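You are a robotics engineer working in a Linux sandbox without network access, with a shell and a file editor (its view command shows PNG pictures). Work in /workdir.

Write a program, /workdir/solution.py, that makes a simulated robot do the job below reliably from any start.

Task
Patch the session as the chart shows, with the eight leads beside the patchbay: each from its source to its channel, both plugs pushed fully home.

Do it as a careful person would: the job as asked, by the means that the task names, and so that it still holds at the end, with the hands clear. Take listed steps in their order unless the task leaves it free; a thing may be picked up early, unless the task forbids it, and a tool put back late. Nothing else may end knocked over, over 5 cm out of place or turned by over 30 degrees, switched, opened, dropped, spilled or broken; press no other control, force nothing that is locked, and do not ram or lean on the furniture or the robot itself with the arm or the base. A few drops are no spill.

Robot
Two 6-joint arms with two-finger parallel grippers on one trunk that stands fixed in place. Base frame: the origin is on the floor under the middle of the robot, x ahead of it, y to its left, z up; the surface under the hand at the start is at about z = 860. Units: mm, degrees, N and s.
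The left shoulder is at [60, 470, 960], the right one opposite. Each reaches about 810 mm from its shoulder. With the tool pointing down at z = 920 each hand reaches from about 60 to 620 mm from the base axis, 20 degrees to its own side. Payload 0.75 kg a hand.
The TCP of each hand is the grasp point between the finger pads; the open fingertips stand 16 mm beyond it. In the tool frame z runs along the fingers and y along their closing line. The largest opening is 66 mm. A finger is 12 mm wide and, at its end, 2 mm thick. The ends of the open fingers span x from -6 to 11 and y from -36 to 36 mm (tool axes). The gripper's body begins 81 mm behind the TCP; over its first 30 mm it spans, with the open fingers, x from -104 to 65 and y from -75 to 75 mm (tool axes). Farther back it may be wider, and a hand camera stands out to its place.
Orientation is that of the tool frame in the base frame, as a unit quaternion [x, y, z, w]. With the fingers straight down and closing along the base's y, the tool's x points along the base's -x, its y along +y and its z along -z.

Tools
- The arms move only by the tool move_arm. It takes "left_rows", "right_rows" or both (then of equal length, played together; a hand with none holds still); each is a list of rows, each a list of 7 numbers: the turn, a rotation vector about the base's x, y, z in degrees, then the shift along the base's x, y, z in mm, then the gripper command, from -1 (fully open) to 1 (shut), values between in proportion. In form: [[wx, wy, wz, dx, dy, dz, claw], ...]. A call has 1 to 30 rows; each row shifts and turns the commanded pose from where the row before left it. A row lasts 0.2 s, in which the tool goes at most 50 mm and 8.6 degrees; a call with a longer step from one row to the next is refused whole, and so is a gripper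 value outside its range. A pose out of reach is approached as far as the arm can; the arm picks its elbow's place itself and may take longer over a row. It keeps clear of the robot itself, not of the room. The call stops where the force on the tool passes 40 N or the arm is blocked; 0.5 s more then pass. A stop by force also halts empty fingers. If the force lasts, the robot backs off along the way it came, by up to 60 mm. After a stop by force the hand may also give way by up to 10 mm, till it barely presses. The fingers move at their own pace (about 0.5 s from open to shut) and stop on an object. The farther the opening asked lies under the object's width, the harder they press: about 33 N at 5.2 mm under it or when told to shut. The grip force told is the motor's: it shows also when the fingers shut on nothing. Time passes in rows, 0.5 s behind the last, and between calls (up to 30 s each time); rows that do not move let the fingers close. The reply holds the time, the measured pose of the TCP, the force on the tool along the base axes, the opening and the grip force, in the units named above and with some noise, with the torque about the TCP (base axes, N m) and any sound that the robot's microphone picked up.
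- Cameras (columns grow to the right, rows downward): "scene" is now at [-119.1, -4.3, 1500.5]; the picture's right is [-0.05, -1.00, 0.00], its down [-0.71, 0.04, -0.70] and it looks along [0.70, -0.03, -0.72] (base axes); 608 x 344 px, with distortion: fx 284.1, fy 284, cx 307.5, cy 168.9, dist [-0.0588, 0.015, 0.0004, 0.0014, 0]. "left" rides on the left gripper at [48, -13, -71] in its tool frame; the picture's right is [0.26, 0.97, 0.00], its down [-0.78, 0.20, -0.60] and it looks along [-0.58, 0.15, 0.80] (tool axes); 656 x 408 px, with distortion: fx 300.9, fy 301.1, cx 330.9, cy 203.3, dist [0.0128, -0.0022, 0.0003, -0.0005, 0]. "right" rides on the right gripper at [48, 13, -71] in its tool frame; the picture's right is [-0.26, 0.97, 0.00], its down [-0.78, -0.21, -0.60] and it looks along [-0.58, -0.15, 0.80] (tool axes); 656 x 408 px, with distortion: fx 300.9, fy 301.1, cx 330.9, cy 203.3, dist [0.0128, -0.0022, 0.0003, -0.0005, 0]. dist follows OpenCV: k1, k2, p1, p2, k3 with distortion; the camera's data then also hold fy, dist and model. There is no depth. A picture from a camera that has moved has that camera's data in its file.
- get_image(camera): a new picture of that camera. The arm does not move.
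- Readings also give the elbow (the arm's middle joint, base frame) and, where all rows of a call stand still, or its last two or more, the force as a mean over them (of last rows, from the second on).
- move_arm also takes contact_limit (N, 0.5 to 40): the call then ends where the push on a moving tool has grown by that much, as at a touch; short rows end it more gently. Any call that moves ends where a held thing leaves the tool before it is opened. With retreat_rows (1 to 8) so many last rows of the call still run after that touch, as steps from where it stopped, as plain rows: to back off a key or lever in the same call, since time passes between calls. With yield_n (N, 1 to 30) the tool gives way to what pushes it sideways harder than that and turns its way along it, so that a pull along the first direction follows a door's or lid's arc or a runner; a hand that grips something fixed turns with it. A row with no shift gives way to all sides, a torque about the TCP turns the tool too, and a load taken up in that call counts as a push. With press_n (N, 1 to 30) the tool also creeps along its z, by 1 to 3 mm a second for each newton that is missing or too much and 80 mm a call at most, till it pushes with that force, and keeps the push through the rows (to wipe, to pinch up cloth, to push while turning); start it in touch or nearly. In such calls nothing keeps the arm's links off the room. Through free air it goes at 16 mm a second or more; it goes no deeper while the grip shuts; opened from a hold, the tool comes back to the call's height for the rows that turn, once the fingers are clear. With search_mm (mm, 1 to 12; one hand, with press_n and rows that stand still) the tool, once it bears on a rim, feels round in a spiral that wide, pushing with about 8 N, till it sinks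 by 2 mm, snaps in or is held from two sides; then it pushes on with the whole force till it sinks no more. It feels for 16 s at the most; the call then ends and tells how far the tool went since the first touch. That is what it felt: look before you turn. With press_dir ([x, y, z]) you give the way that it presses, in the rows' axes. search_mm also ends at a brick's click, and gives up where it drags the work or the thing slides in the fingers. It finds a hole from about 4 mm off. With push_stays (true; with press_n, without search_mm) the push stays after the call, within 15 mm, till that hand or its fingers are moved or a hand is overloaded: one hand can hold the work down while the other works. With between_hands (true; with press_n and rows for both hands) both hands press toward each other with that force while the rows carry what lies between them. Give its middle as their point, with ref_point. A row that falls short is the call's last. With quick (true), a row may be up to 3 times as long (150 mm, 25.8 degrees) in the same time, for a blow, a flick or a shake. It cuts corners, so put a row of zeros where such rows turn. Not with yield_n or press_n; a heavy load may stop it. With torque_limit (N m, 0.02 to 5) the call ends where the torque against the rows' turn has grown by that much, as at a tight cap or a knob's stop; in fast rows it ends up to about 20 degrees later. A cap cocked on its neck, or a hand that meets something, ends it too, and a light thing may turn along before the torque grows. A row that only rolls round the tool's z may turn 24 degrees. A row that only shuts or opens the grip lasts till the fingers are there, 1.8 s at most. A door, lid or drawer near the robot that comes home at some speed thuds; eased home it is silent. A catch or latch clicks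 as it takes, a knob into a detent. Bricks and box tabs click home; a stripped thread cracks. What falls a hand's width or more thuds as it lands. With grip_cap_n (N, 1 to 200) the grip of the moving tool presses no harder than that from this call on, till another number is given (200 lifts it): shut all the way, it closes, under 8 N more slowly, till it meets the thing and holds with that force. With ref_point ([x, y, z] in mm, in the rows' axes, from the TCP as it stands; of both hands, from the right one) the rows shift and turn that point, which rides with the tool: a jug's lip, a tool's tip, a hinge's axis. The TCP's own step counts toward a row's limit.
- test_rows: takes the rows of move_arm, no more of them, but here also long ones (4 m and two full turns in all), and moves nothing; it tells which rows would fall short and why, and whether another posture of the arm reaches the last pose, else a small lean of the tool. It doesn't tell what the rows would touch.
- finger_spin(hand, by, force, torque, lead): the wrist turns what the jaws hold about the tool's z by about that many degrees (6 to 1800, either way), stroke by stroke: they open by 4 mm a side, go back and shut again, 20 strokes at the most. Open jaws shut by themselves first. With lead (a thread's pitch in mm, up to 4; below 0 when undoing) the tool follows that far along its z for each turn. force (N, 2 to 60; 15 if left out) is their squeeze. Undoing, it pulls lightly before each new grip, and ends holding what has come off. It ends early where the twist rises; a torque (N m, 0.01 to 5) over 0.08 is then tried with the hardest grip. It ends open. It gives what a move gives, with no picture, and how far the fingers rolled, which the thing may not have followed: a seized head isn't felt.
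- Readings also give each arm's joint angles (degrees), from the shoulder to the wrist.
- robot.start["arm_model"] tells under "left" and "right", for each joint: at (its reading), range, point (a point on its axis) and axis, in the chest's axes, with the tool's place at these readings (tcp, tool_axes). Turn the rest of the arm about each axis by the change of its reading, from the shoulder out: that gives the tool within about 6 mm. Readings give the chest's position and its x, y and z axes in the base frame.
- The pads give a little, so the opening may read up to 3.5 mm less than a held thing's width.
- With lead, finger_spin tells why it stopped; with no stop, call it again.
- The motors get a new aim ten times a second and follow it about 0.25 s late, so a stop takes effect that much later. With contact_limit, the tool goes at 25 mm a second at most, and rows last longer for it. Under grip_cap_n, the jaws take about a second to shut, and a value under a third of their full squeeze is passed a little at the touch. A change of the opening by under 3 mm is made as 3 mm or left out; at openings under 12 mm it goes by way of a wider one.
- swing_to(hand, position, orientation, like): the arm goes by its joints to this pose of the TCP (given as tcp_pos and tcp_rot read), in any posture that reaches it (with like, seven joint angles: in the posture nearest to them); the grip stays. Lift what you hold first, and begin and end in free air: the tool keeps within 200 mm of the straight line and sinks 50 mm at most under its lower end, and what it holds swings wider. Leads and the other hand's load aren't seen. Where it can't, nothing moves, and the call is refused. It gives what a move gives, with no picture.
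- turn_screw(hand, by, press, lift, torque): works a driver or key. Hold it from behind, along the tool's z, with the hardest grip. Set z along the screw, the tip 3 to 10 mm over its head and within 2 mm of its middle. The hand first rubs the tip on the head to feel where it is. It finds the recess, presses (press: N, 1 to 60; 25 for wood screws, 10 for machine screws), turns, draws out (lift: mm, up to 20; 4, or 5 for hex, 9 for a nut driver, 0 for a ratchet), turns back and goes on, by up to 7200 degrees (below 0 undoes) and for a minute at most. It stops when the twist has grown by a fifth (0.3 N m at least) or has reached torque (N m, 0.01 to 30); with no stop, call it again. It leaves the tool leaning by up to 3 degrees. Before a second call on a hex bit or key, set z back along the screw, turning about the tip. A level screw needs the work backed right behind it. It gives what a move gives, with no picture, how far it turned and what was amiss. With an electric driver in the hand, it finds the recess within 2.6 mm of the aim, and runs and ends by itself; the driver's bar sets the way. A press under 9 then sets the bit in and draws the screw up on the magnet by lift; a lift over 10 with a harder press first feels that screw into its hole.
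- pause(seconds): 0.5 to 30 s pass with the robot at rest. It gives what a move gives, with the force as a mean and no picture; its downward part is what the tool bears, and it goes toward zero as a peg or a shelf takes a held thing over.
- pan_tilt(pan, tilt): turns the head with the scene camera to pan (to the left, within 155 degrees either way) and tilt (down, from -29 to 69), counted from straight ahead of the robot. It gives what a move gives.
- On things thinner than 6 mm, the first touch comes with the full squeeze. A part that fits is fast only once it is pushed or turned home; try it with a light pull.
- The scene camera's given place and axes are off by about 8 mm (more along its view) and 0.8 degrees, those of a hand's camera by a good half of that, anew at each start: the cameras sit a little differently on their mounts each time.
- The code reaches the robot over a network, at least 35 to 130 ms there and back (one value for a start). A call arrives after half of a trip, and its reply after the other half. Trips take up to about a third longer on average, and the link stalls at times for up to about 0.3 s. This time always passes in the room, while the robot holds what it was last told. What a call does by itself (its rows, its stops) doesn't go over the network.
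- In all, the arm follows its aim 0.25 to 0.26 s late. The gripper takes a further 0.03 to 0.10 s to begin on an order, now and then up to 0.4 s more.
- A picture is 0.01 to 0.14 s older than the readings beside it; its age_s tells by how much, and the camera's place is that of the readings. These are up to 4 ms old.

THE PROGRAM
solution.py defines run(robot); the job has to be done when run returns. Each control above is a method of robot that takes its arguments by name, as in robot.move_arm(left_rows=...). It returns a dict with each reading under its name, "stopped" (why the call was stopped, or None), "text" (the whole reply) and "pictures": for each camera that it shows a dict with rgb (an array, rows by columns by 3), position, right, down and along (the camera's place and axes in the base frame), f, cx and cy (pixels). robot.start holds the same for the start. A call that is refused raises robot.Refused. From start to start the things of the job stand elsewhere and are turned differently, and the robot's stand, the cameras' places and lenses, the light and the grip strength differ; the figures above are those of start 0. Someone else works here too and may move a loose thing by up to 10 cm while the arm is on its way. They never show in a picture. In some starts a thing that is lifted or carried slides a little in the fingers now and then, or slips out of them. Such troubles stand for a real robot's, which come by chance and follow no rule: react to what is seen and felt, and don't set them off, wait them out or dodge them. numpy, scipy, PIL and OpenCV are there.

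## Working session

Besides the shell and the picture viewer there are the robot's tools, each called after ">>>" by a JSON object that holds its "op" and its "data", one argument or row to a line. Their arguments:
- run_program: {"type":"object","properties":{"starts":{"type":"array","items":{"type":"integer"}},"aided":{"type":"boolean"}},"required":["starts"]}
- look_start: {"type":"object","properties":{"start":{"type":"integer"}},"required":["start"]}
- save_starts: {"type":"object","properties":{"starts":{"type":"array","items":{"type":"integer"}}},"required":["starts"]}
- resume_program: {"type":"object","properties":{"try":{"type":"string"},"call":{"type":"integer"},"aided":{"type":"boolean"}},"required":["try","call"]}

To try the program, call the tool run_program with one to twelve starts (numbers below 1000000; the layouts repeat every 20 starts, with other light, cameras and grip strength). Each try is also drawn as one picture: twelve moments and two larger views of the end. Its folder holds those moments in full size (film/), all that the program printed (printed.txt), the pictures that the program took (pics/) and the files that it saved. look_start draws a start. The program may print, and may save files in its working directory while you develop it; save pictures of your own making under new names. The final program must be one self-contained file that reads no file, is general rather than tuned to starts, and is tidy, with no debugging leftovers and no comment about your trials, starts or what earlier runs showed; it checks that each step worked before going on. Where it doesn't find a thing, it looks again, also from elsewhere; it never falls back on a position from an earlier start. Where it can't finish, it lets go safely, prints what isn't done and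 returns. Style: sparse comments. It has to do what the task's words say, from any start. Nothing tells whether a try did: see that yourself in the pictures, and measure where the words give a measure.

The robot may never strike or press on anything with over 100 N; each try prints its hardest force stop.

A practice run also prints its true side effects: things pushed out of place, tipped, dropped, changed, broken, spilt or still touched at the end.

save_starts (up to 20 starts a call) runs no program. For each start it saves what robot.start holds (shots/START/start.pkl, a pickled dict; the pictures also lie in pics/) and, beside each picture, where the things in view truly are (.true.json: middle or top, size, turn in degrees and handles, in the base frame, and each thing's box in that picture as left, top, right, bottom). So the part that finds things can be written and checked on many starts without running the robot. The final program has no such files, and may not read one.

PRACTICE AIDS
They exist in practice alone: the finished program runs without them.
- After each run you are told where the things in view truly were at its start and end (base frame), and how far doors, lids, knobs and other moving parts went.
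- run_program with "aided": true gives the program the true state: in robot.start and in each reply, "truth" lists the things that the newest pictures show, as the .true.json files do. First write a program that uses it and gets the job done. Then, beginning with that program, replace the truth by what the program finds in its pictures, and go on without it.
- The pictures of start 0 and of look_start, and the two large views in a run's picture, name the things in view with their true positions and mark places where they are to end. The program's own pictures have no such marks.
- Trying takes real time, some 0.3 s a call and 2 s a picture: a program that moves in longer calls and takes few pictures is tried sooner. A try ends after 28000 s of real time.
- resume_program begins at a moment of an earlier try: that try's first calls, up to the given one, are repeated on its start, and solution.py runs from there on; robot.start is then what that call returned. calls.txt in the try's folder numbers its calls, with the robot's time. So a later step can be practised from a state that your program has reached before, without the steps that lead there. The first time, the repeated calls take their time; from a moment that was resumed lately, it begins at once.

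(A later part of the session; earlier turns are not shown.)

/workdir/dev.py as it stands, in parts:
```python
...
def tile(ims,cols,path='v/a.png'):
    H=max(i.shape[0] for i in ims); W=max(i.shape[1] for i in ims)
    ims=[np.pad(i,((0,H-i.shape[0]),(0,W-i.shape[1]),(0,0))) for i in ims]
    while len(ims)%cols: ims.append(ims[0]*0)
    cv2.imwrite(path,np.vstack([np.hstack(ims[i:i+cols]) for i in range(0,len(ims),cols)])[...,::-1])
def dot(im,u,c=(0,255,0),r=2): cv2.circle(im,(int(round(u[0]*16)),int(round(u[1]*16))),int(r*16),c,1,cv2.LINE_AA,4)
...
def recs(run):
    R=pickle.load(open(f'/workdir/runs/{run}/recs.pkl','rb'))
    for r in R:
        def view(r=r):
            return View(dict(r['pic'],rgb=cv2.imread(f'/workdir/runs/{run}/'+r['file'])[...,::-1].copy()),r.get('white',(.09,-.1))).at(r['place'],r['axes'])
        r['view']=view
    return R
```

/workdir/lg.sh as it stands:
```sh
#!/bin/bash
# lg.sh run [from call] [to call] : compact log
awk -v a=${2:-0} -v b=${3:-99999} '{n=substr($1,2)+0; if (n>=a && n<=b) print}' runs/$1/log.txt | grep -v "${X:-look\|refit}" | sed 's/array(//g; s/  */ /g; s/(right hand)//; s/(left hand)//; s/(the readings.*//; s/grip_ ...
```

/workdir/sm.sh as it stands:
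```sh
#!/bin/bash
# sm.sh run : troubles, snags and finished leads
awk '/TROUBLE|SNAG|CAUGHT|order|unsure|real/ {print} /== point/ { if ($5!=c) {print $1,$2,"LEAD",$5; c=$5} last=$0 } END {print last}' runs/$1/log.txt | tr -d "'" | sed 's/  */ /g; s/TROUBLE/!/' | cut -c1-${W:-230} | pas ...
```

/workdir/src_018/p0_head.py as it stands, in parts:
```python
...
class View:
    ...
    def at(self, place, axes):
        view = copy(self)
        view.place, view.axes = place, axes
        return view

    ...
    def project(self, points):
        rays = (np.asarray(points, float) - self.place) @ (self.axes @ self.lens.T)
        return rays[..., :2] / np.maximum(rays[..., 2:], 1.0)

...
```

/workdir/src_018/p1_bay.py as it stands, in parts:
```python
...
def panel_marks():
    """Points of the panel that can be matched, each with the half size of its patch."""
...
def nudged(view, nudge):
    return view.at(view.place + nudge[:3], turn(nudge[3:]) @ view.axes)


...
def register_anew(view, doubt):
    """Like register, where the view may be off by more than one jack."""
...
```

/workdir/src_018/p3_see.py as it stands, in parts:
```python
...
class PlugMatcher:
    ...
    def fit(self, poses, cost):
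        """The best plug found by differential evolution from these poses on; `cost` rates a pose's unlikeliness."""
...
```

```bash
cd /workdir && for s in 43 46 49 55; do ./sm.sh 018_start$s; echo; done; cat mock.py | head -120
```

```text
[21 37] order (blue, red, white, green, orange, pink, purple, yellow) {1: s1s2s3s4s5s6s7c1c2c3c4c5c6c7c8, -1: s5s6s7s8c4c5c6c7c8} [21 37] LEAD start [29 49] LEAD blue [184 216] ! the plug doesnt go home [229 268] LEAD red [320 372] ! a plug doesnt come out [341 395] LEAD white [428 501] LEAD green [702 789] ! a plug doesnt come out [716 807] ! a cord is caught [794 908] ! the arm was stopped [857 974] ! a cord is caught [919 1062] LEAD orange [956 1106] ! a plug doesnt come out [1036 1193] LEAD pink [1128 1299] LEAD purple  self.patch_all(order) [1222 1401] real 8749.93 [1205 1384] == point purple {s2: bl0, c1: bl0, s1: re0, c3: re0, s6: wh0, c4: wh0, s5: or0, c7: or0, s8: pi0, c6: pi0, s3: pu12, c8: pu0}

[21 33] order (red, orange, yellow, purple, blue, white, green, pink) {1: s1s2s3s4c1c2c3c4c5, -1: s1s2s3s4s5s6s7s8c1c2c3c4c5c6c7c8} [21 33] LEAD start [29 45] LEAD red [120 146] LEAD orange [293 329] ! the plug doesnt go home [336 381] LEAD yellow [390 451] ! a plug doesnt come out [492 570] ! a plug doesnt come out [516 595] ! the plug doesnt go home [563 644] ! the plug doesnt go home [573 653] ! a cord is caught [687 792] ! the plug doesnt go home [735 845] LEAD purple [768 885] ! the fingers missed the plug [861 988] ! a plug doesnt come out [923 1049] LEAD blue [1095 1230] ! the fingers missed the plug [1117 1256] ! a plug doesnt come out  self.patch_all(order) [1251 1400] real 9804.27 [1221 1370] == point blue {s1: re0, c3: re0, s5: or0, c7: or0, s3: ye0, c5: ye0, s7: pu0, c8: pu0, c6: bl11, c1: bl13}

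[21 36] order (red, orange, yellow, purple, blue, white, green, pink) {1: s1s2s3c1c2c3c4, -1: s2s3s4s5s6s7s8c1c2c3c4c5c6c7c8} [21 36] LEAD start [29 48] LEAD red [126 146] LEAD orange [279 301] LEAD yellow [314 336] ! something lies under the plug [450 468] LEAD purple [610 628] LEAD blue [758 778] LEAD white [803 832] ! a plug doesnt come out [818 854] ! a plug doesnt come out [831 869] ! a plug doesnt come out [845 885] ! a plug doesnt come out [927 997] LEAD green [981 1059] ! a plug doesnt come out [1000 1081] ! a plug doesnt come out [1018 1099] ! a plug doesnt come out [1036 1118] ! a plug doesnt come out [1055 1140] ! a plug doesnt come out [1075 1160] ! a plug doesnt come out [1094 1180] ! a plug doesnt come out  self.patch_all(order)  note("log", "!", trouble) #DEV [1094 1180] real 7940.97 [1076 1160] == point green {s1: re0, c3: re0, c7: or0, s5: or0, s3: ye0, c5: ye0, s7: pu0, c8: pu0, c1: bl0, s2: bl0, s6: wh0, c4: wh0, s4: gr0}

[21 34] order (red, orange, yellow, purple, blue, white, green, pink) {1: s1s2s3s4s5s6c1c2c3c4c5c6c7, -1: s1s2s3s4s5s6s7s8c1c2c3c4c5c6c7c8} [21 34] LEAD start [29 46] LEAD red [108 135] LEAD orange [198 233] ! the fingers missed the plug [209 242] ! the fingers missed the plug [220 253] ! the fingers missed the plug [231 262] ! the fingers missed the plug [242 272] ! the fingers missed the plug [253 282] ! the fingers missed the plug [264 293] ! the fingers missed the plug [275 302] ! the fingers missed the plug [286 313] ! the fingers missed the plug [297 324] ! the fingers missed the plug [309 338] LEAD yellow [365 406] ! a plug doesnt come out [382 432] ! a plug doesnt come out  self.patch_all(order)  note("log", "!", trouble) #DEV [382 432] real 2516.97 [366 406] == point yellow {s1: re0, c3: re0, c2: or0, c7: or17, s3: ye0}

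import sys, pickle, glob, time, traceback
exec(''.join(open(f).read() for f in sorted(glob.glob('/workdir/src/p*.py'))))
np.set_printoptions(precision=1, suppress=True, linewidth=220)
bays=pickle.load(open('/workdir/bays.pkl','rb'))
VERB=False
class W: pass
def note(kind,*a):
    if kind=='log' and (VERB or a[0]=='TROUBLE') and a[0]!='   refit': print('   ',round(W.clock),*[round(x,2) if isinstance(x,float) else x for x in a])
    if kind=='log' and a[0]=='pivot': W.dips.append((a[3],round(a[2])))
    if kind=='log' and a[0]=='grasp': W.ang=round(a[4][0])
    if kind=='path':
        h,path=a; c=[W.job.clearance(*h.pose(q),min(h.gap,30)) for q in path]
        if min(c)<-3: print('    tight',round(W.clock),traceback.extract_stack()[-3].name,np.array(c).round(),h.pose(path[int(np.argmin(c))])[0])
class Mock:
    class Refused(Exception): pass
    def __init__(s,k,rng,slip):
        s.start=pickle.load(open(f'/workdir/shots/{k}/start.pkl','rb')); s.rng=rng; s.slip=slip
        s.o,s.yaw=bays[k][:2]; s.F=about_z(s.yaw); s.st=dict(s.start); s.hold={'left':None,'right':None}
        s.plugs={}
        for side,cols in ((1,('red','orange','yellow','purple')),(-1,('blue','white','green','pink'))):
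            for i,c in enumerate(cols):
                x=rng.uniform(-60,55); ax=about_z(rng.uniform(-18,18))@-EX
                s.plugs[c]=[[np.array([x,side*(208+75*i+36*j),-43.]),ax,None] for j in (0,1)]
    def reply(s,**kw): return {**s.st,'stopped':None,'heard':'',**kw}
    def get_image(s,camera): return s.reply(pictures=s.start['pictures'])
    def move_arm(s,grip_cap_n=None,contact_limit=None,**kw):
        (k,rows),=kw.items(); n=k[:-5]; h=W.job.hands[1 if n=='left' else -1]; heard=''; stopped=None
        assert 1<=len(rows)<=30
        W.clock+=.5+.2*len(rows); W.calls+=1
        for r in rows: assert np.linalg.norm(r[:3])<=8.6 and np.linalg.norm(r[3:6])<=50 and abs(r[6])<=1
        if np.any(np.array(rows)[:,:6]): q=s.path[-1]
        else: q=h.joints
        p,A,_=h.chain.forward(q); s.st[n+'_tcp_pos']=p; s.st[n+'_tcp_rot']=Rotation.from_matrix(A).as_quat(); s.st[n+'_joint angles']=np.degrees(np.insert(q,2,0))
        p,A=h.pose(q); gap=(1-rows[-1][6])*33
        if gap<5 and not s.hold[n]:
            for c in s.plugs:
                for pl in s.plugs[c]:
                    if np.linalg.norm(A.T@(pl[0]-p)-PAD)<12 or pl[2] and np.linalg.norm(A.T@(pl[0]-p)-BEYOND)<8: s.hold[n]=[c,pl,A.T@(pl[0]-p)*[1,0,1],unit(A.T@pl[1]*[1,0,1])]
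        H=s.hold[n]
        if H:
            c,pl=H[:2]
            if grip_cap_n==10:
                o=max(np.degrees(np.arcsin(np.clip(0,0,1))),0); H[3]=gripped(s.rng.normal(29,5)).axis
            was=pl[0][2]; pl[0],pl[1]=p+A@H[2],A@H[3]; tip=pl[0]+pl[1]*TIP
            pl[2]=next((key for key in JACKS if np.linalg.norm((tip-jack(*key))[:2])<3 and tip[2]<-3),None)
            if pl[2] and tip[2]<-26: heard='snap'; pl[0]=jack(*pl[2])+UP*(COLLAR-1)
            other=[x for x in s.plugs[c] if x is not pl][0]; d=(other[0]-pl[0])*[1,1,0]
            if not other[2] and np.linalg.norm(d)>215:
                other[0]=pl[0]+unit(d)*215; other[0][2]=7+floor_at(other[0]); other[1]=unit(d)
                if 160<abs(other[0][1])<183 and abs(other[0][0])<80: other[0][1:]=np.sign(other[0][1])*183,-43
            if other[2] and np.linalg.norm(other[0]-pl[0])>265: print('    taut',round(W.clock),c,other[2],pl[0])
            lost=not pl[2] and len(rows)>5 and s.rng.random()<s.slip
            if gap>15 or lost:
                s.hold[n]=None
                if lost: stopped='slip'
                if not pl[2]: pl[0]=np.r_[pl[0][:2],7+floor_at(pl[0])]; pl[1]=about_z(s.rng.uniform(0,360))@EX
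            else: gap=12
        s.st[n+'_finger_gap']=gap
        return s.reply(heard=heard,stopped=stopped)
_path=Hand.path
def path(h,*a): h.robot.path=_path(h,*a); return h.robot.path
Hand.path=path
class FV:
    def __init__(s,h): s.h=h; s.place=h.pose()[0]+h.pose()[1]@h.mount.place
    def within(s,*a): return s
    def at(s,*a): return s
def look(h,anew=False): h.marks=30; W.clock+=.5; return FV(h)
Hand.look=Hand.snap=look
def find_bay(*a,**k): return W.r.o,W.r.yaw,.8
def mount_shift(*a): return np.zeros(3)
def white_of(v): return 0
def loose_plugs(v,c,around,within): return [Plug(p[0].copy(),p[1].copy(),.55) for p in W.r.plugs[c] if not p[2] and np.linalg.norm((p[0]-around)[:2])<min(within,130)]
def cord_beside(*a): return 0.0,EX,0.0
def held_plug(v,c,*a): H=W.r.hold[v.h.name]; return Plug(H[2],H[3],.5) if H else Plug(PAD,UP,.1)
def standing_plug(v,c,t):
    for p in W.r.plugs[c]:
        if p[2] and np.allclose(jack(*p[2]),t): return Plug(p[0].copy(),-UP,.5)
    return Plug(t,-UP,.05)
def one(k,seed=0,slip=0):
    W.clock=0; W.calls=0; W.dips=[]; W.r=Mock(k,np.random.default_rng(seed+k),slip); job=W.job=Job(W.r); t=time.time()
    if hasattr(job,'work'): job.work()
    else:
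        job.set_out(); job.plan()
        for c in job.order: job.patch(c)
    ok=all({p[2] for p in W.r.plugs[c]}==set(goals_of(c)) for c in CHART)
    print(k,'OK' if ok else 'FAIL',sum(map(job.done,CHART)),'clock',round(W.clock),'calls',W.calls,'cpu',round(time.time()-t),W.dips,flush=True)
if __name__=='__main__':
    VERB='v' in sys.argv; slip=.03 if 's' in sys.argv else 0
    for k in [int(a) for a in sys.argv[1:] if a.isdigit()]: one(k,0,slip)
```

View /workdir/runs/018_start49/film.png

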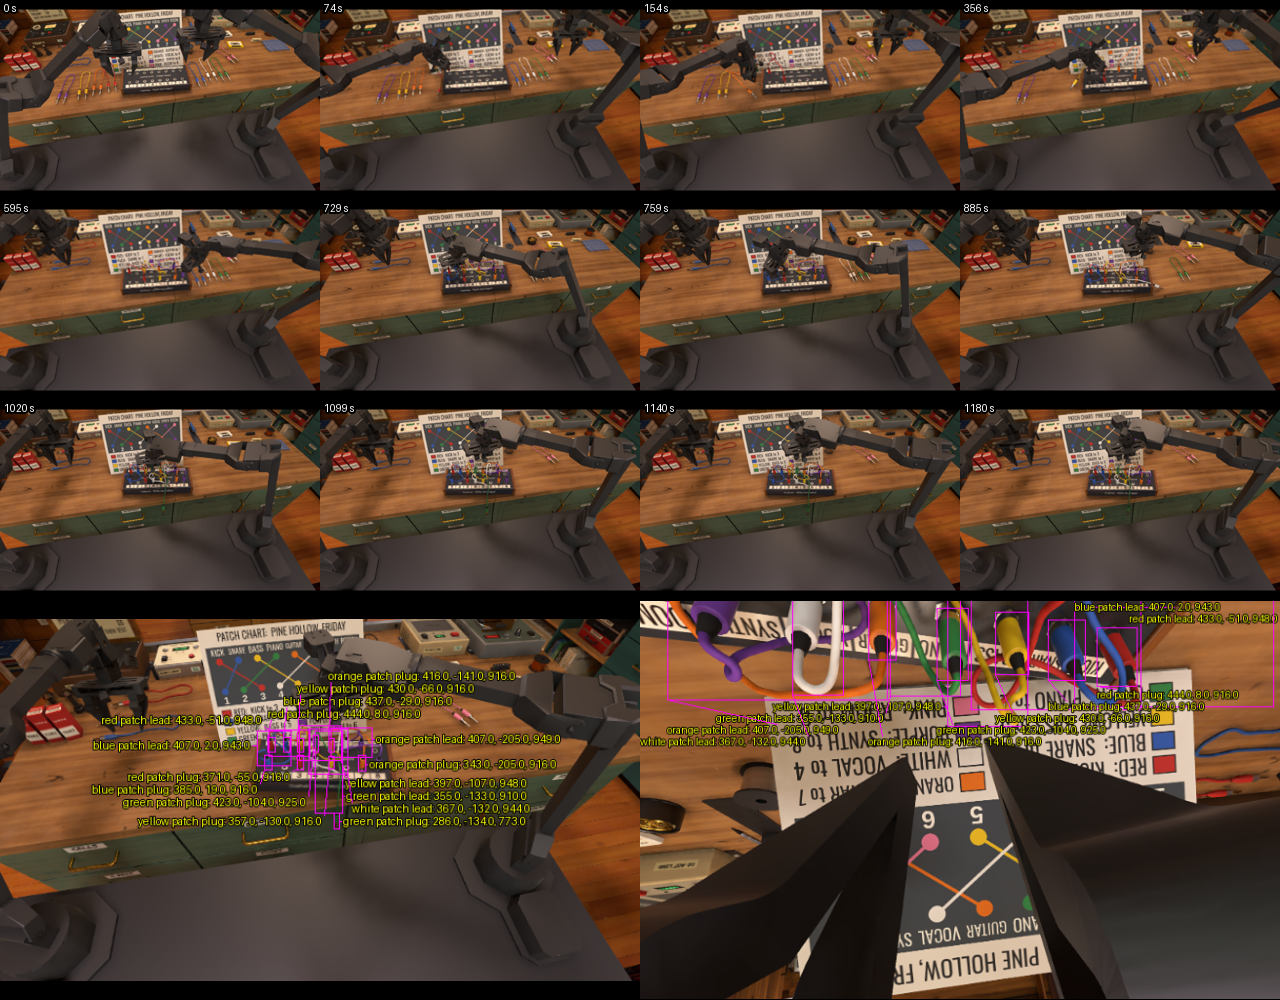

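```bash
cd /workdir && cat t42.py; python3 t42.py 2>&1 | cut -c1-200 | tail -60
```

```text
import re,glob,sys
num=lambda s:[round(float(x)) for x in re.findall(r'-?\d+\.?\d*',s)]
for f in sorted(glob.glob('runs/01[678]_*/log.txt')):
    L=open(f).read().split('\n'); state={}; out=[]
    first={}; cur=None; done=set(); pend=None; helds=[]
    for l in L:
        m=re.search(r'plugs (\w+) (.*)',l)
        if m:
            c=m.group(1); P=[num(p) for p in re.findall(r'array\(\[([^\]]*)\]\), (-?\d+), (-?\d+)',m.group(2)) and [' '.join(t) for t in re.findall(r'array\(\[([^\]]*)\]\), (-?\d+), (-?\d+)',m.group(2))]]
            if pend and pend[0]==c: out.append((c,first.get(c),pend[1],helds,P[0])); done.add(c); pend=None
            elif c not in done and not (pend and pend[0]==c): first[c]=[p[:2] for p in P]
        m=re.search(r'held .* \[\(\[([^\]]*)\], (\d+)\), \(\[([^\]]*)\], (\d+)\)\]',l)
        if m:
            a,b=num(m.group(1)),num(m.group(3)); helds=helds+[min(a,b,key=lambda p:p[2])]
        m=re.search(r'== point (\w+) (\{.*\})',l)
        if m:
            c=m.group(1); ks=[k for k,v in eval(m.group(2)).items() if v[:2]==c[:2]]
            if pend and c not in done: out.append((c,first.get(c),pend[1],helds[-1:],None)); done.add(pend[0]); pend=None
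            if len(ks)==0: helds=helds[-1:]
            if len(ks)==1 and c not in done: pend=(c,ks[0])
    print(f[5:16])
    for o in out: print('  ',o[0][:3],str(o[1]).replace(' ',''),o[2],str(o[3][-3:]).replace(' ',''),'->',o[4])
016_start5/
   red [[14,212],[17,247]] s1 [[-4,215,-42],[1,214,-41],[16,194,-39]] -> [58, 210, -41, 115, -6]
   ora [[-16,338],[-14,302]] c2 [[-35,291,-42],[-71,231,-41],[-36,215,-36]] -> [-19, 207, -32, 150, -18]
   yel [[16,414],[17,378]] s3 [[-2,377,-43],[-98,292,-43],[3,245,-35]] -> [14, 233, -29, 113, -22]
   pur [[35,366],[16,372]] c1 [[18,71,23]] -> [24, 262, -41, 95, -7]
   blu [[25,-203],[27,-238]] c6 [[-2,-187,-40],[-51,-189,-39],[-45,-180,-33]] -> [-30, -191, -29, -171, -22]
   whi [[28,-279],[29,-315]] s6 [[-44,145,22]] -> [56, -199, -41, -112, -6]
   gre [[66,-380],[63,-345]] s4 [[46,-319,-40],[7,-210,-39],[58,-203,-40]] -> [67, -200, -43, -106, 0]
   pin [[144,-482],[130,-450]] s8 [[24,30,21]] -> [94, -315, -39, -79, -10]
017_start21
   red [[27,205],[25,241]] s1 [[4,246,-43],[-26,222,-42],[-31,184,-42]] -> [-5, 185, -43, 174, 0]
   ora [[56,350],[56,382]] s3 [[43,338,-37],[-39,212,-36],[-43,192,-13]] -> [-30, 196, -21, 108, -32]
017_start22
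   blu [[6,-254],[1,-219]] c6 [[-7,-280,-43],[-64,-241,-42],[-70,-204,-27]] -> [-63, -193, -19, -132, -36]
   red [[-9,244],[-8,208]] s1 [[-29,245,-44],[-60,269,-43],[-82,227,-41]] -> [-80, 209, -43, 98, 0]
   ora [[-8,317],[-6,281]] s5 [[-25,272,-43],[-40,227,-42],[-100,71,-28]] -> [-87, 61, -20, 125, -34]
   yel [[-13,385],[-11,349]] s3 [[-29,329,-42],[-67,301,-41],[-39,205,-23]] -> [-35, 197, -14, 87, -43]
   pur [[-12,425],[-10,461]] c4 [[26,60,5]] -> [-32, 220, -24, 76, -28]
017_start28
   blu [[-29,-222],[-25,-257]] c6 [[-43,-264,-43],[-75,-225,-42],[-58,-191,-41]] -> [-41, -185, -43, -178, 0]
   gre [[20,-384],[20,-420]] c6 [[1,-377,-42],[-23,-370,-40],[-75,-245,-31]] -> [-73, -231, -30, -95, -20]
   red [[31,196],[32,229]] s1 [[22,231,-43],[-41,247,-41],[-56,216,-27]] -> [-51, 208, -19, 126, -36]
   ora [[28,311],[32,289]] s5 [[23,284,-43],[12,212,-42],[-13,207,-28]] -> [-14, 196, -20, 107, -34]
   yel [[132,337],[128,372]] s3 [[119,333,-44],[80,243,-42],[39,216,-36]] -> [23, 210, -31, 32, -19]
   pur [[88,450],[84,415]] c4 [[36,56,5]] -> [-53, 219, -21, 94, -32]
   whi [[4,-233],[14,-214]] s6 [[36,56,5]] -> [9, -191, -19, -145, -36]
017_start33
   ora [[-1,317],[-2,281]] c3 [[-24,285,-41]] -> None
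   yel [[-57,195]] s3 [[10,229,-40],[36,245,-42],[42,185,-32]] -> [28, 185, -30, 4, -21]
   red [[-19,189],[-24,221]] s1 [[-37,219,-39],[-47,226,-38],[-25,189,-38]] -> [-12, 187, -41, 171, -5]
   pur [[72,491],[81,456]] c1 [[32,131,10]] -> [-54, 255, -25, 76, -26]
   blu [[30,-209],[32,-244]] c6 [[19,-246,-43],[-57,-213,-42],[-34,-199,-28]] -> [-25, -195, -18, -131, -36]
   whi [[-14,-285],[-10,-320]] s6 [[-32,138,6]] -> [245, -79, 26, 41, -28]
   gre [[24,-397],[23,-361]] s4 [[-62,-212,-42]] -> None
018_start43
   blu [[23,-238],[21,-202]] c6 [[6,-247,-40],[-31,-227,-39],[-21,-195,-19]] -> [-14, -193, -21, -132, -33]
   red [[13,207],[11,243]] s1 [[-4,244,-43],[-39,224,-42],[-7,186,-41]] -> [6, 188, -43, 168, 0]
   whi [[28,-312],[20,-286]] s6 [[28,132,6]] -> [-80, -171, -41, -95, -7]
   gre [[31,-385],[30,-349]] c8 [[-42,-299,-41]] -> None
   ora [[10,301],[17,267]] s5 [[0,207,-42],[0,207,-42],[-8,204,-27]] -> [-1, 197, -22, 105, -31]
   pin [[105,-496],[83,-463]] s8 [[27,-23,16]] -> [63, -259, -34, -96, -16]
   pur [[-12,460],[-4,426]] s3 [[27,-23,16]] -> [16, 247, -43, 125, 0]
018_start46
   red [[-9,215],[-6,251]] s1 [[-3,252,-41],[-27,241,-40],[-37,197,-26]] -> [-36, 190, -20, 146, -34]
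   ora [[9,327],[15,289]] c2 [[9,286,-40],[-21,220,-39],[-42,207,-25]] -> [-55, 197, -19, 68, -36]
   yel [[23,393],[21,356]] s3 [[-129,58,-92]] -> None
   pur [[116,458],[129,424]] c1 [[37,55,7]] -> [59, 237, -43, 42, 0]
   blu [[-50,-212],[-38,-246]] c6 [[-36,-324,-35]] -> None
018_start49
   red [[0,246],[5,210]] s1 [[-10,250,-41],[-28,221,-40],[-57,191,-40]] -> [-42, 192, -43, 167, 0]
   ora [[-12,326],[-10,291]] c2 [[-22,284,-41],[-55,225,-40],[-64,206,-27]] -> [-66, 197, -21, 95, -33]
   yel [[-33,363],[-36,399]] s3 [[-4,214,-41],[-11,218,-37]] -> [4, 212, -31, 136, -19]
   pur [[-49,464],[-48,501]] c1 [[25,49,26]] -> [-50, 332, -43, 118, 0]
   blu [[-7,-258],[-11,-221]] c6 [[-26,-219,-39],[-26,-219,-39],[-16,-204,-19]] -> [-3, -194, -21, -125, -32]
   whi [[26,-325],[19,-305]] s6 [[-34,-62,22]] -> [233, -71, 30, 35, -1]
   gre [[52,-352],[58,-388]] s4 [[-143,-21,-85]] -> None
018_start55
   red [[9,250],[5,214]] s1 [[-14,253,-42],[-33,260,-41],[-53,205,-26]] -> [-44, 196, -21, 133, -33]
   ora [[-14,308],[-11,328]] c2 [[-26,307,-41],[-90,249,-40],[-60,212,-39]] -> [-64, 198, -43, 77, 0]
   yel [[-11,365],[-11,401]] s3 [[-141,103,-51]] -> None
```

```bash
cd /workdir && cat t45.py; python3 t45.py 2>&1 | cut -c1-220 | tail -70
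```

```text
import re,glob
for f in sorted(glob.glob('runs/018_*/log.txt')):
    L=open(f).read().split('\n'); seq=[]; kind='hand'
    def flush():
        global seq,kind
        if len(seq)>1: print(f[-10:-8],kind); [print('    ',s) for s in seq]
        seq=[]; kind='hand'
    for l in L:
        l=re.sub(' +',' ',l)
        if ' mv ' in l: F=re.search(r'F (\[.*?\])',l).group(1); h=l.split()[3]
        if 'closed at' in l: flush(); kind=l
        if ' standing ' in l and ' q ' in l: st=re.search(r"(\w+) \('(\w)\w+', (\d)\) (\[.*?\]) (\[.*?\]) q (\S+)( \(\[.*?(\d+\.\d)\], (\d+)\))?",l).groups()
        if 'pushed' in l: seq.append(f"{l.split()[0]} {h} {st[1]}{st[2]} off {l.split('pushed ')[1]} | lean {st[4]} q{st[5]} F {F} T {st[7]} {st[8]}")
        if '== point' in l: flush()
     [1018 l s5 off [ 1.3 -0.1 3.4] 16 20 False 3.82 | lean [-0.9 -0.3] q0.38 F [ 3.9 -5.7 20.3] T 919.0 1
     [1020 l s5 off [1.1 0.5 1.7] 23 22 False 2.39 | lean [-0.8 -0.3] q0.43 F [-3.8 4.6 21.7] T 918.0 1
     [1022 l s5 off [ 1.1 0.5 -0.1] 29 34 True 0 | lean [-0.8 -0.2] q0.39 F [ 4.7 -5.8 33.9] T 916.0 1
43 hand
     [1114 r c6 off [-0.3 -0.4 9.4] 16 20 False 10.68 | lean [-0.3 -0.5] q0.43 F [ -4.7 -12.4 20. ] T None None
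     [1116 r c6 off [ 0. -0.3 -0.9] 23 23 True 0 | lean [2.3 0.6] q0.31 F [ -4.1 -12.7 22.6] T None None
46 hand
     [52 l s1 off [ 0.2 -0.2 0.6] 16 12 False 1.44 | lean [-1. 1.8] q0.35 F [ 10.1 -11.7 12.1] T 918.0 1
     [54 l s1 off [ 0.4 0.1 -1.5] 23 23 True 0 | lean [-0.6 0.7] q0.32 F [ 8.1 -13.4 23.4] T 916.0 1
46 [105 129] closed at [ 0.1 -2.1 3.5] gap 6.3
     [107 l c3 off [ 0.7 -2.1 10. ] 16 17 False 6.41 | lean [ 0.3 -0.7] q0.48 F [ 6.1 -14.3 16.7] T 922.0 1
     [109 l c3 off [ 0.9 -2.4 3.2] 23 23 True 0 | lean [-0.4 -0.2] q0.46 F [ 2.5 -5.8 22.9] T 916.0 1
46 [268 303] closed at [ 1.4 -2.7 0.6] gap 8.1
     [270 r c7 off [ 1.9 -0.3 12.1] 16 26 False 12.97 | lean [-1.8 -1.1] q0.49 F [-12.1 -13.1 26. ] T 929.0 2
     [272 r c7 off [ 1.9 -0.5 12.2] 20 43 False 13.6 | lean [-1.3 -0. ] q0.48 F [-1.7 -3. -0.2] T 929.0 2
     [274 r c7 off [ 2.1 -0. 12.1] 10 22 False 13.08 | lean [-2.1 -0.7] q0.48 F [-11. -13.8 21.8] T 929.0 2
     [276 r c7 off [ 1.9 -0.1 12. ] 17 30 False 13.2 | lean [-1.8 -0.3] q0.46 F [ -9.8 -12.6 29.8] T 929.0 2
     [278 r c7 off [ 2. 0. 12.1] 19 30 False 13.27 | lean [-1.4 -0.9] q0.48 F [-12.7 -15.6 29.7] T 929.0 2
     [280 r c7 off [ 2. -0.2 12.1] 19 43 False 13.19 | lean [-1.5 -0.3] q0.49 F [-4.4 -2.9 0.3] T 929.0 2
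     [282 r c7 off [ 2. -0.1 12.1] 9 20 False 13.54 | lean [-1.3 0. ] q0.48 F [-10.3 -13.8 20.4] T 929.0 2
46 [320 363] closed at [3.3 0. 3.9] gap 8.1
     [322 r c7 off [ 2.9 2. 14.8] 16 21 False 13.41 | lean [-1.5 -0.4] q0.48 F [-5.8 -6.2 20.8] T 929.0 2
     [324 r c7 off [ 2.1 1.3 -0.1] 23 14 True 0 | lean [-0.4 1.1] q0.48 F [ 0.9 -0.6 14.1] T 916.0 1
46 hand
     [368 l s3 off [ 1.5 -1.1 0.8] 16 14 False 3.97 | lean [ 0.7 -1.4] q0.35 F [ 8.1 -14.1 14.2] T 919.0 1
     [370 l s3 off [ 1.5 -1.3 -2.7] 23 22 True 0 | lean [-1.3 0.6] q0.3 F [ 10.1 -17. 21.9] T 916.0 1
46 hand
     [484 l c5 off [0.4 1.3 2.7] 16 15 False 3.48 | lean [-0. 0.2] q0.45 F [ 2.6 -6.1 15.3] T 919.0 0
     [486 l c5 off [0.4 1.5 1.7] 23 27 False 2.79 | lean [-0.2 -0.2] q0.47 F [ 4.3 -12.2 27.3] T 918.0 0
46 [498 576] closed at [-0.1 -1.5 4.2] gap 6.3
     [500 l c5 off [ 0. -2.2 7.3] 16 17 False 4.61 | lean [ 0.2 -0.6] q0.44 F [ 1.7 -6.9 16.6] T 919.0 0
     [502 l c5 off [-0.1 -1.5 1.7] 23 21 False 2.73 | lean [ 0.3 -0.2] q0.42 F [-5.8 6.7 21.1] T 918.0 0
     [504 l c5 off [-0. -2.2 1.6] 30 30 False 2.87 | lean [-1.1 0.7] q0.4 F [-4.2 6. 30.2] T 918.0 1
46 [548 627] closed at [-0.9 -0.8 4.1] gap 6.3
     [550 l c5 off [ 0.2 -1.4 7.6] 16 22 False 4.36 | lean [0.4 2.2] q0.23 F [ 2.6 -8.4 22.2] T 919.0 1
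     [552 l c5 off [-0. -1.7 1.9] 23 28 False 3.22 | lean [1.3 0.8] q0.38 F [ 2.4 -4.9 28.2] T 918.0 1
46 [671 774] closed at [-0. 0.3 4.5] gap 2.1
     [673 l c5 off [-1. 0.2 10.5] 16 16 False 12.52 | lean [-0.5 -0.5] q0.13 F [ 4.2 -11.9 16. ] T 919.0 1
     [675 l c5 off [-1. 0.2 9.6] 23 34 False 3.09 | lean [ 2.5 -1.9] q0.26 F [ 4.2 -11.8 34.5] T 918.0 1
46 [718 826] closed at [1. 0.2 4.1] gap 6.3
     [720 l c5 off [ 0.7 -2.5 6. ] 16 18 False 4.98 | lean [ 1.3 -1.4] q0.21 F [ 4.9 -12.8 18.1] T 919.0 1
     [722 l c5 off [ 0. -2.2 4.6] 23 28 False 6.63 | lean [0.9 0.2] q0.19 F [ 3.9 -10.9 28.1] T 918.0 1
     [724 l c5 off [ 0.3 -1.6 -0.5] 29 43 True 0 | lean [-2. 0.6] q0.33 F [-3.3 4.9 0.5] T 916.0 0
49 hand
     [68 l s1 off [ 1.3 -1.4 9.4] 16 15 False 12.17 | lean [-0.3 -0.7] q0.44 F [ 9.3 -11.8 15.4] T 929.0 2
     [70 l s1 off [ 1.7 -1.9 -3.3] 23 17 True 0 | lean [-2. 0.6] q0.36 F [ 11. -13.5 17.3] T 916.0 1
49 [263 283] closed at [0.3 0.7 4.2] gap 6.3
     [265 r c7 off [0.1 1. 5.4] 16 15 False 3.17 | lean [-0.1 0.1] q0.51 F [-4.3 -5. 14.8] T 919.0 1
     [267 r c7 off [0.9 1.3 0.3] 23 22 True 0 | lean [-1.8 -0.8] q0.49 F [-6.1 -8. 22.3] T 916.0 0
49 hand
     [308 l s3 off [ 1.6 -1.7 2.8] 16 20 False 4.99 | lean [-2. 0.9] q0.37 F [ 3.5 -5.8 20.3] T 921.0 1
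     [310 l s3 off [ 1.7 -1.8 2.6] 22 27 False 4.76 | lean [-2. 1.9] q0.38 F [ 0.6 -2.4 27.3] T 921.0 1
49 [583 597] closed at [0.7 0.1 3.2] gap 6.7
     [585 r c8 off [ 1.1 1.1 11.4] 16 25 False 11.58 | lean [-0.1 0.1] q0.49 F [-5. -6.1 25.3] T None None
     [587 r c8 off [ 0.3 0.6 -0.1] 22 17 True 0 | lean [-0.8 -0.4] q0.48 F [-4. -4.2 16.9] T None None
49 [595 611] closed at [1.8 0.6 4.1] gap 6.3
     [597 r s7 off [ 0.5 1.2 12.8] 16 21 False 11.27 | lean [ 0. -0.2] q0.31 F [-8.6 -7.6 21.3] T None None
     [599 r s7 off [0.1 0.5 1.8] 23 21 True 0 | lean [-1.2 -0.5] q0.34 F [-8. -5.7 21.4] T None None
49 hand
     [784 r s6 off [0.6 0. 9.3] 16 21 False 10.3 | lean [-1.8 -0.1] q0.35 F [-8.9 -9.6 21.4] T None None
     [786 r s6 off [ 0.3 -0.1 -0.8] 23 24 True 0 | lean [-1.7 -0.5] q0.35 F [-3.2 -4.8 24.5] T None None
49 hand
     [958 r s4 off [-0.3 -0. 4.9] 16 16 False 6.04 | lean [0.1 0.6] q0.33 F [-4.7 -7.4 16.3] T 922.0 1
     [960 r s4 off [-0.1 -0.5 -0.8] 23 22 True 0 | lean [-1.2 0.2] q0.37 F [ -5.1 -11.1 21.8] T 916.0 0
55 hand
     [52 l s1 off [ 0.3 -0. 0.9] 16 11 False 2.47 | lean [0.1 0.4] q0.38 F [ 8. -9.8 11.4] T 918.0 1
     [54 l s1 off [ 0.4 0.1 -1.3] 23 22 True 0 | lean [ 0.9 -0.5] q0.36 F [ 7.8 -11.8 21.5] T 916.0 1
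55 hand
     [344 l s3 off [-0.4 0.1 4. ] 16 15 False 5.2 | lean [0.1 1. ] q0.34 F [ 7.1 -10.7 15.1] T 921.0 1
     [346 l s3 off [-0.3 0.2 -0.9] 23 23 True 0 | lean [ 2. -0.2] q0.33 F [ 6.9 -13.8 23.2] T 916.0 1
```

```bash
cd /workdir && grep -h TROUBLE runs/01[2-8]_*/log.txt | sed 's/.*TROUBLE//' | sort | uniq -c | sort -rn; grep -l "slipped" runs/*/log.txt; grep -h "leaves\|left the\|slip" runs/01*/log.txt | cut -c1-200 | head; grep -c "picked at" runs/01[2-8]_*/log.txt | paste -sd' '; ls runs/018_start49 | head -50 | paste -sd' '; cat runs/018_start49/printed.txt | head -20
```

```text
     28  the plug doesn't go home
     22  the fingers missed the plug
     20  a plug doesn't come out
     17  a plug is not where it was
     13 ", trouble)  #DEV
     13  the arm was stopped
     12  something lies under the plug
     10  the plug sits askew in the fingers
      8  no plug of the lead can be gripped
      4  the plug has to be gripped anew
      4  the plug doesn't enter
      4  the plug can't be seen in the fingers
      3  a cord is caught
      2  a plug can't be gripped where it lies
      1  the plug has slipped out
      1  the patchbay has moved
      1  a plug has left its jack
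      1  a place is out of reach
runs/014_start0/log.txt
[193 235] TROUBLE the plug has slipped out
[1027 1190] mv l 3  [433.3 163.2 967.1] F [ 0.8 -0.6  0.2] gap 0.0 25.2 stopped in row 3 (left hand): the held thing left the tool; the commanded pose is now the measured one  
[60 89] mv r 11 {'grip_cap_n': 10} [ 302.1 -126.8  924.2] F [-5.1 -9.3 -0.9] gap 0.0 0.1 stopped in row 5 (right hand): the held thing left the tool; the commanded pose is now the measured one  
[426 521] mv l 3  [464.6 239.3 938.3] F [-1.8 -0.8  0.1] gap 0.0 25.7 stopped in row 3 (left hand): the held thing left the tool; the commanded pose is now the measured one  
runs/012_start0/log.txt:1 runs/012_start1/log.txt:1 runs/012_start12/log.txt:1 runs/012_start3/log.txt:1 runs/013_start0/log.txt:1 runs/013_start1/log.txt:1 runs/013_start7/log.txt:2 runs/013_start8/log.txt:1 runs/014_start0/log.txt:7 runs/014_start1/log.txt:1 runs/014_start7/log.txt:13 runs/014_start8/log.txt:5 runs/015_start10/log.txt:5 runs/015_start11/log.txt:4 runs/015_start2/log.txt:4 runs/015_start5/log.txt:2 runs/016_start10/log.txt:20 runs/016_start13/log.txt:10 runs/016_start2/log.txt:7 runs/016_start5/log.txt:23 runs/017_start21/log.txt:13 runs/017_start22/log.txt:24 runs/017_start28/log.txt:30 runs/017_start33/log.txt:27 runs/018_start43/log.txt:29 runs/018_start46/log.txt:30 runs/018_start49/log.txt:30 runs/018_start55/log.txt:17
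calls.pkl calls.txt ck_0021.pkl ck_0029.pkl ck_0073.pkl ck_0085.pkl ck_0118.pkl ck_0126.pkl ck_0151.pkl ck_0162.pkl ck_0194.pkl ck_0220.pkl ck_0247.pkl ck_0257.pkl ck_0270.pkl ck_0279.pkl ck_0317.pkl ck_0340.pkl ck_0350.pkl ck_0391.pkl ck_0420.pkl ck_0431.pkl ck_0441.pkl ck_0450.pkl ck_0474.pkl ck_0484.pkl ck_0521.pkl ck_0548.pkl ck_0578.pkl ck_0590.pkl ck_0602.pkl ck_0610.pkl ck_0639.pkl ck_0648.pkl ck_0690.pkl ck_0729.pkl ck_0739.pkl ck_0750.pkl ck_0758.pkl ck_0789.pkl ck_0804.pkl ck_0819.pkl ck_0832.pkl ck_0846.pkl ck_0855.pkl ck_0898.pkl ck_0927.pkl ck_0963.pkl ck_0982.pkl ck_1001.pkl
^^^^^^^^^^^^^^^
  File "solution.py", line 1721, in exp
    job.work()
    ~~~~~~~~^^
  File "solution.py", line 1607, in work
    self.patch_all(order)
    ~~~~~~~~~~~~~~^^^^^^^
  File "solution.py", line 1615, in patch_all
    self.patch(colour)
    ~~~~~~~~~~^^^^^^^^
  File "solution.py", line 1582, in patch
    note("log", "TROUBLE", trouble)  #DEV
    ~~~~^^^^^^^^^^^^^^^^^^^^^^^^^^^
  File "solution.py", line 1663, in note
    if Dev.troubles>=Dev.most: raise RuntimeError('enough troubles')
                               ^^^^^^^^^^^^^^^^^^^^^^^^^^^^^^^^^^^^^
RuntimeError: enough troubles
```

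```bash
cd /workdir && X="refit\|tight" W=190 ./lg.sh 018_start55 108 215 | tail -75
```

```text
[159 197] mv l 3 [ 271.5 155.7 1038.3] F [ 5.9 -9. 2.4] gap 11.8 33.4 
[160 198] mv l 3 [ 263.4 138.6 1038.3] F [ 4.5 -9.5 3.6] gap 11.8 32.8 
[161 199] mv l 3 [ 257.8 123.6 1040.8] F [ 4.2 -8.8 2.7] gap 11.8 33.1 
[162 200] mv l 3 [ 249.9 108.2 1042.3] F [ 4.2 -8.9 2.1] gap 11.8 33.1 
[163 201] mv l 3 [ 240.5 93.7 1046.4] F [ 5.3 -9.8 1.2] gap 11.8 32.7 
[164 203] mv l 3 [ 235.9 56.6 1043.3] F [-2.3 9.7 -3.4] gap 11.8 32.6 
[165 203] mv l 1 [ 241.2 26.4 1048.4] F [-1.6 10.6 -4.4] gap 11.8 32.8 
[166 204] mv l 1 [ 249.9 -7.2 1047.7] F [-3.5 11.6 -5.2] gap 11.8 33.3 
[167 205] mv l 1 [ 258.6 -36.8 1048.3] F [-3.3 11.8 -5.3] gap 11.8 33.2 
[168 206] mv l 1 [ 268. -69.5 1048.7] F [-4.1 15. -5.6] gap 11.8 32.7 
[169 207] mv l 1 [ 277.6 -104.4 1048.9] F [-5.4 17.6 -6.5] gap 11.8 32.9 
[170 207] mv l 1 [ 293.3 -130.5 1051.3] F [-6.8 20.5 -7.7] gap 11.8 32.5 
[171 208] mv l 1 [ 293.1 -132.5 1018.9] F [ 4.4 -12.7 4.1] gap 11.8 32.7 
[172 209] mv l 1 [ 288. -131.6 997.4] F [ 4.2 -12.4 5.4] gap 11.8 32.9 
[173 209] look l [-33.3 -91.7 87.7] marks (8, 5) reach 14.0 moved [1.2 0.4 1.3]
[173 209] held [ 3. 0.3 12.2] angle 30.53 side 0.2 q 0.51 tip [-30.6 -93.8 25.7] [([-30, 94, 23], 1), ([-32, -94, 63], 2)]
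[173 209] now wound 142.05
[174 210] mv l 2 [ 288. -133. 983.] F [ 7.3 -22.6 2.8] gap 11.8 32.8 
[175 210] look l [-33.5 -93.2 73.1] marks (8, 5) reach 8.0 moved [0.1 0.1 0.1]
[175 210] T (C, 7) tip [-0.5 -0.9 10.8] lean [ 0.3 -0.2] ([293.0, -135.0, 958.0], 2)
[175 210] cords [(0.0, -10, 1.0), (0.0, 170, 6.5)]
[176 212] mv l 1 [ 287.2 -132.2 972.4] F [ 4.2 -13.4 2.6] gap 11.8 32.9 
[177 212] look l [-34.3 -92.3 62.4] marks (10, 6) reach 6.0 moved [ 0.1 -0.1 0.1]
[177 212] T (C, 7) tip [-1.6 0.5 0.1] lean [0.1 0.3] ([293.0, -133.0, 947.0], 2)
[178 213] mv l 1 [ 286.9 -132.4 972.5] F [-2.4 7.7 -4.4] gap 11.8 33.1 
[179 213] look l [-34.7 -92.5 62.7] marks (10, 6) reach 5.0 moved [ 0. -0.2 0. ]
[179 213] T (C, 7) tip [-2. 0.2 0.4] lean [0.1 0.2] ([292.0, -134.0, 948.0], 2)
[180 214] mv l 1 [ 286.5 -132.5 972.5] F [ 1.8 -4.9 0.6] gap 11.8 33.3 
[181 214] look l [-34.9 -92.8 62.9] marks (10, 6) reach 5.0 moved [ 0. -0.1 -0. ]
[181 214] T (C, 7) tip [-2.2 -0.1 0.6] lean [0. 0.2] ([292.0, -134.0, 948.0], 2)
[182 215] mv l 1 [ 287.2 -132.5 973. ] F [-2.1 6.8 -3.2] gap 11.8 32.7 
[183 215] look l [-34.3 -92.7 63.3] marks (10, 6) reach 5.0 moved [-0.1 -0.1 -0.1]
[183 215] T (C, 7) tip [-1.6 0. 1.1] lean [0.1 0.2] ([293.0, -134.0, 948.0], 2)
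[184 216] mv l 2 [ 287.5 -131.9 961. ] F [ 5.5 -19.6 5.2] gap 11.8 33.3 
[185 216] look l [-34. -92.3 51.4] marks (9, 7) reach 6.0 moved [ 0.2 0.1 -0.1]
[185 216] T (C, 7) tip [ 0.7 -0.8 -9.5] lean [ 3.8 -2.3] ([293.0, -134.0, 936.0], 3)
[186 218] mv l 2 [ 289.7 -133.8 959.3] F [-4.6 16. 2.7] gap 11.8 33.1 
[187 218] mv l 1 [ 289.7 -133.7 959.3] F [ 6.5 -20.7 4.3] gap 11.8 33.2 
[188 220] mv l 1 [ 290. -133.5 959.4] F [ 3.1 -9.9 1.9] gap 23.9 0.1 
[189 221] mv l 4 [ 260.6 -108.1 1069.6] F [-5.8 19. -7.2] gap 23.9 0.0 
[189 221] == point orange {s1: re0, c3: re0, c2: or14, c7: or17}
[190 224] mv l 10 [ 273.4 312.9 1093.7] F [ 6.2 -5.2 3.7] gap 23.9 0.1 
[191 227] mv r 14 [284.6 50.4 999.5] F [1.4 1.9 5. ] gap 27.9 0.5 
[192 227] look r [-47.7 74.2 83.8] marks (5, 21) reach 16.0 moved [ 0.3 -5.6 2.3]
[193 227] bay [ 342.1 -118.7 910. ] -2.0 0.15 0.13
[193 227] standing orange (C, 2) [-1.4 1.3 -2.3] [ 1.7 -1.9] q 0.21 ([295.0, 55.0, 932.0], 1)
[194 229] mv r 3 [294.9 68.4 972.5] F [ -6.2 -12.8 2.5] gap 27.9 0.6 
[195 230] mv r 2 [298.2 75.3 966.8] F [ -6.1 -12.4 4.4] gap 27.9 0.0 
[196 231] mv r 1 [299.4 72.4 963.2] F [-7.1 -5.4 10.3] gap 27.9 0.1 
[197 232] mv r 1 [300.8 72.1 964.9] F [-2.1 11.6 8.6] gap 27.6 0.0 
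[198 233] mv r 1 [300. 72. 964.7] F [-4.2 2.5 4.3] gap 8.1 32.6 
[198 233] picked at [ 4.8 -4.6 12.7]
[198 233] TROUBLE the fingers missed the plug
[199 234] mv r 1 {cap: 200} [302.5 70.4 964.8] F [-3.9 1.8 6.6] gap 25.7 0.0 
[200 235] mv r 4 [ 283.3 44.6 1042.2] F [-1.5 -6.2 -4.5] gap 26.0 0.1 
[201 235] bay [342.5 -44.1 910. ] 0.0 0.6 0.6
[201 235] == point orange {s1: re0, c3: re0, c2: or14, c7: or17}
[202 236] mv r 1 [ 282.1 56. 1014.6] F [1.9 1.2 3.2] gap 29.1 0.0 
[204 236] bay [341.7 -44.8 910. ] 0.0 0.15 0.13
[204 236] standing orange (C, 2) [-2.2 2.7 -2.3] [ 2.3 -1.5] q 0.14 ([294.0, 55.0, 932.0], 1)
[205 239] mv r 4 [298.9 65.2 971.2] F [ -5.2 -14.8 -1.1] gap 29.1 0.0 
[206 239] mv r 1 [299.5 70.6 967. ] F [ -6.7 -13.5 0.6] gap 28.8 0.1 
[207 240] mv r 1 [300.3 70.6 965.2] F [-4.8 -9. 3.8] gap 28.8 0.0 
[208 241] mv r 1 [299.4 71.2 962.2] F [-3.3 7.8 10.3] gap 28.8 0.1 
[209 242] mv r 1 [299.1 71.1 961.8] F [-6.2 -6. 4.7] gap 8.4 33.3 
[209 242] picked at [ 2.4 -5.5 10.2]
[209 242] TROUBLE the fingers missed the plug
[210 243] mv r 1 {cap: 200} [299.2 69.8 961.4] F [-4. -1.4 8.6] gap 26.0 0.0 
[211 245] mv r 5 [ 277.6 45.6 1054.5] F [ -3. -10.2 -5.3] gap 26.4 0.0 
[212 245] bay [342.6 -43.8 910. ] 0.0 0.63 0.62
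[212 245] == point orange {s1: re0, c3: re0, c2: or14, c7: or17}
[213 246] mv r 2 [ 283.1 54.3 1011.6] F [0.4 2.3 3.7] gap 26.4 0.1 
[214 246] look r [-50.3 78.8 93.9] marks (3, 20) reach 16.0 moved [ 0.2 -2.2 -1.1]
[215 246] bay [341.5 -45. 910. ] 0.0 0.16 0.15
[215 246] standing orange (C, 2) [-1.5 -0.5 -2.3] [2.9 1.5] q 0.12 ([295.0, 54.0, 932.0], 1)
```

```bash
cd /workdir && cat > t46.py <<'E'
from dev import *
R=[r for r in recs('018_start55') if r['kind']=='look' and int(r['file'][3:7]) in (173,192,203,214)]
ims=[]
for r in R:
    v=r['view'](); p=v.at(*r['prior']); im=(255*(v.rgb/255.)**.7).astype(np.uint8).copy()
    for pt,_,_ in panel_marks(): dot(im,p.project(pt),(255,0,0)); dot(im,v.project(pt),(0,255,0))
    doubt=np.diag(np.r_[8,8,6,np.radians([2,2,2])]**2)
    t=time.time(); fit=register_anew(p,doubt); print(r['file'],fit and (fit[0][:3],np.degrees(fit[0][3:]),fit[2:]),time.time()-t)
    if fit:
        for pt,_,_ in panel_marks(): dot(im,nudged(p,fit[0]).project(pt),(0,255,255))
    ims.append(im)
tile(ims,2)
E
python3 t46.py
```

```text
im/0173_l.png None 3.424070358276367
im/0192_r.png None 4.661835193634033
im/0203_r.png None 4.195620775222778
im/0214_r.png None 3.879006862640381
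```

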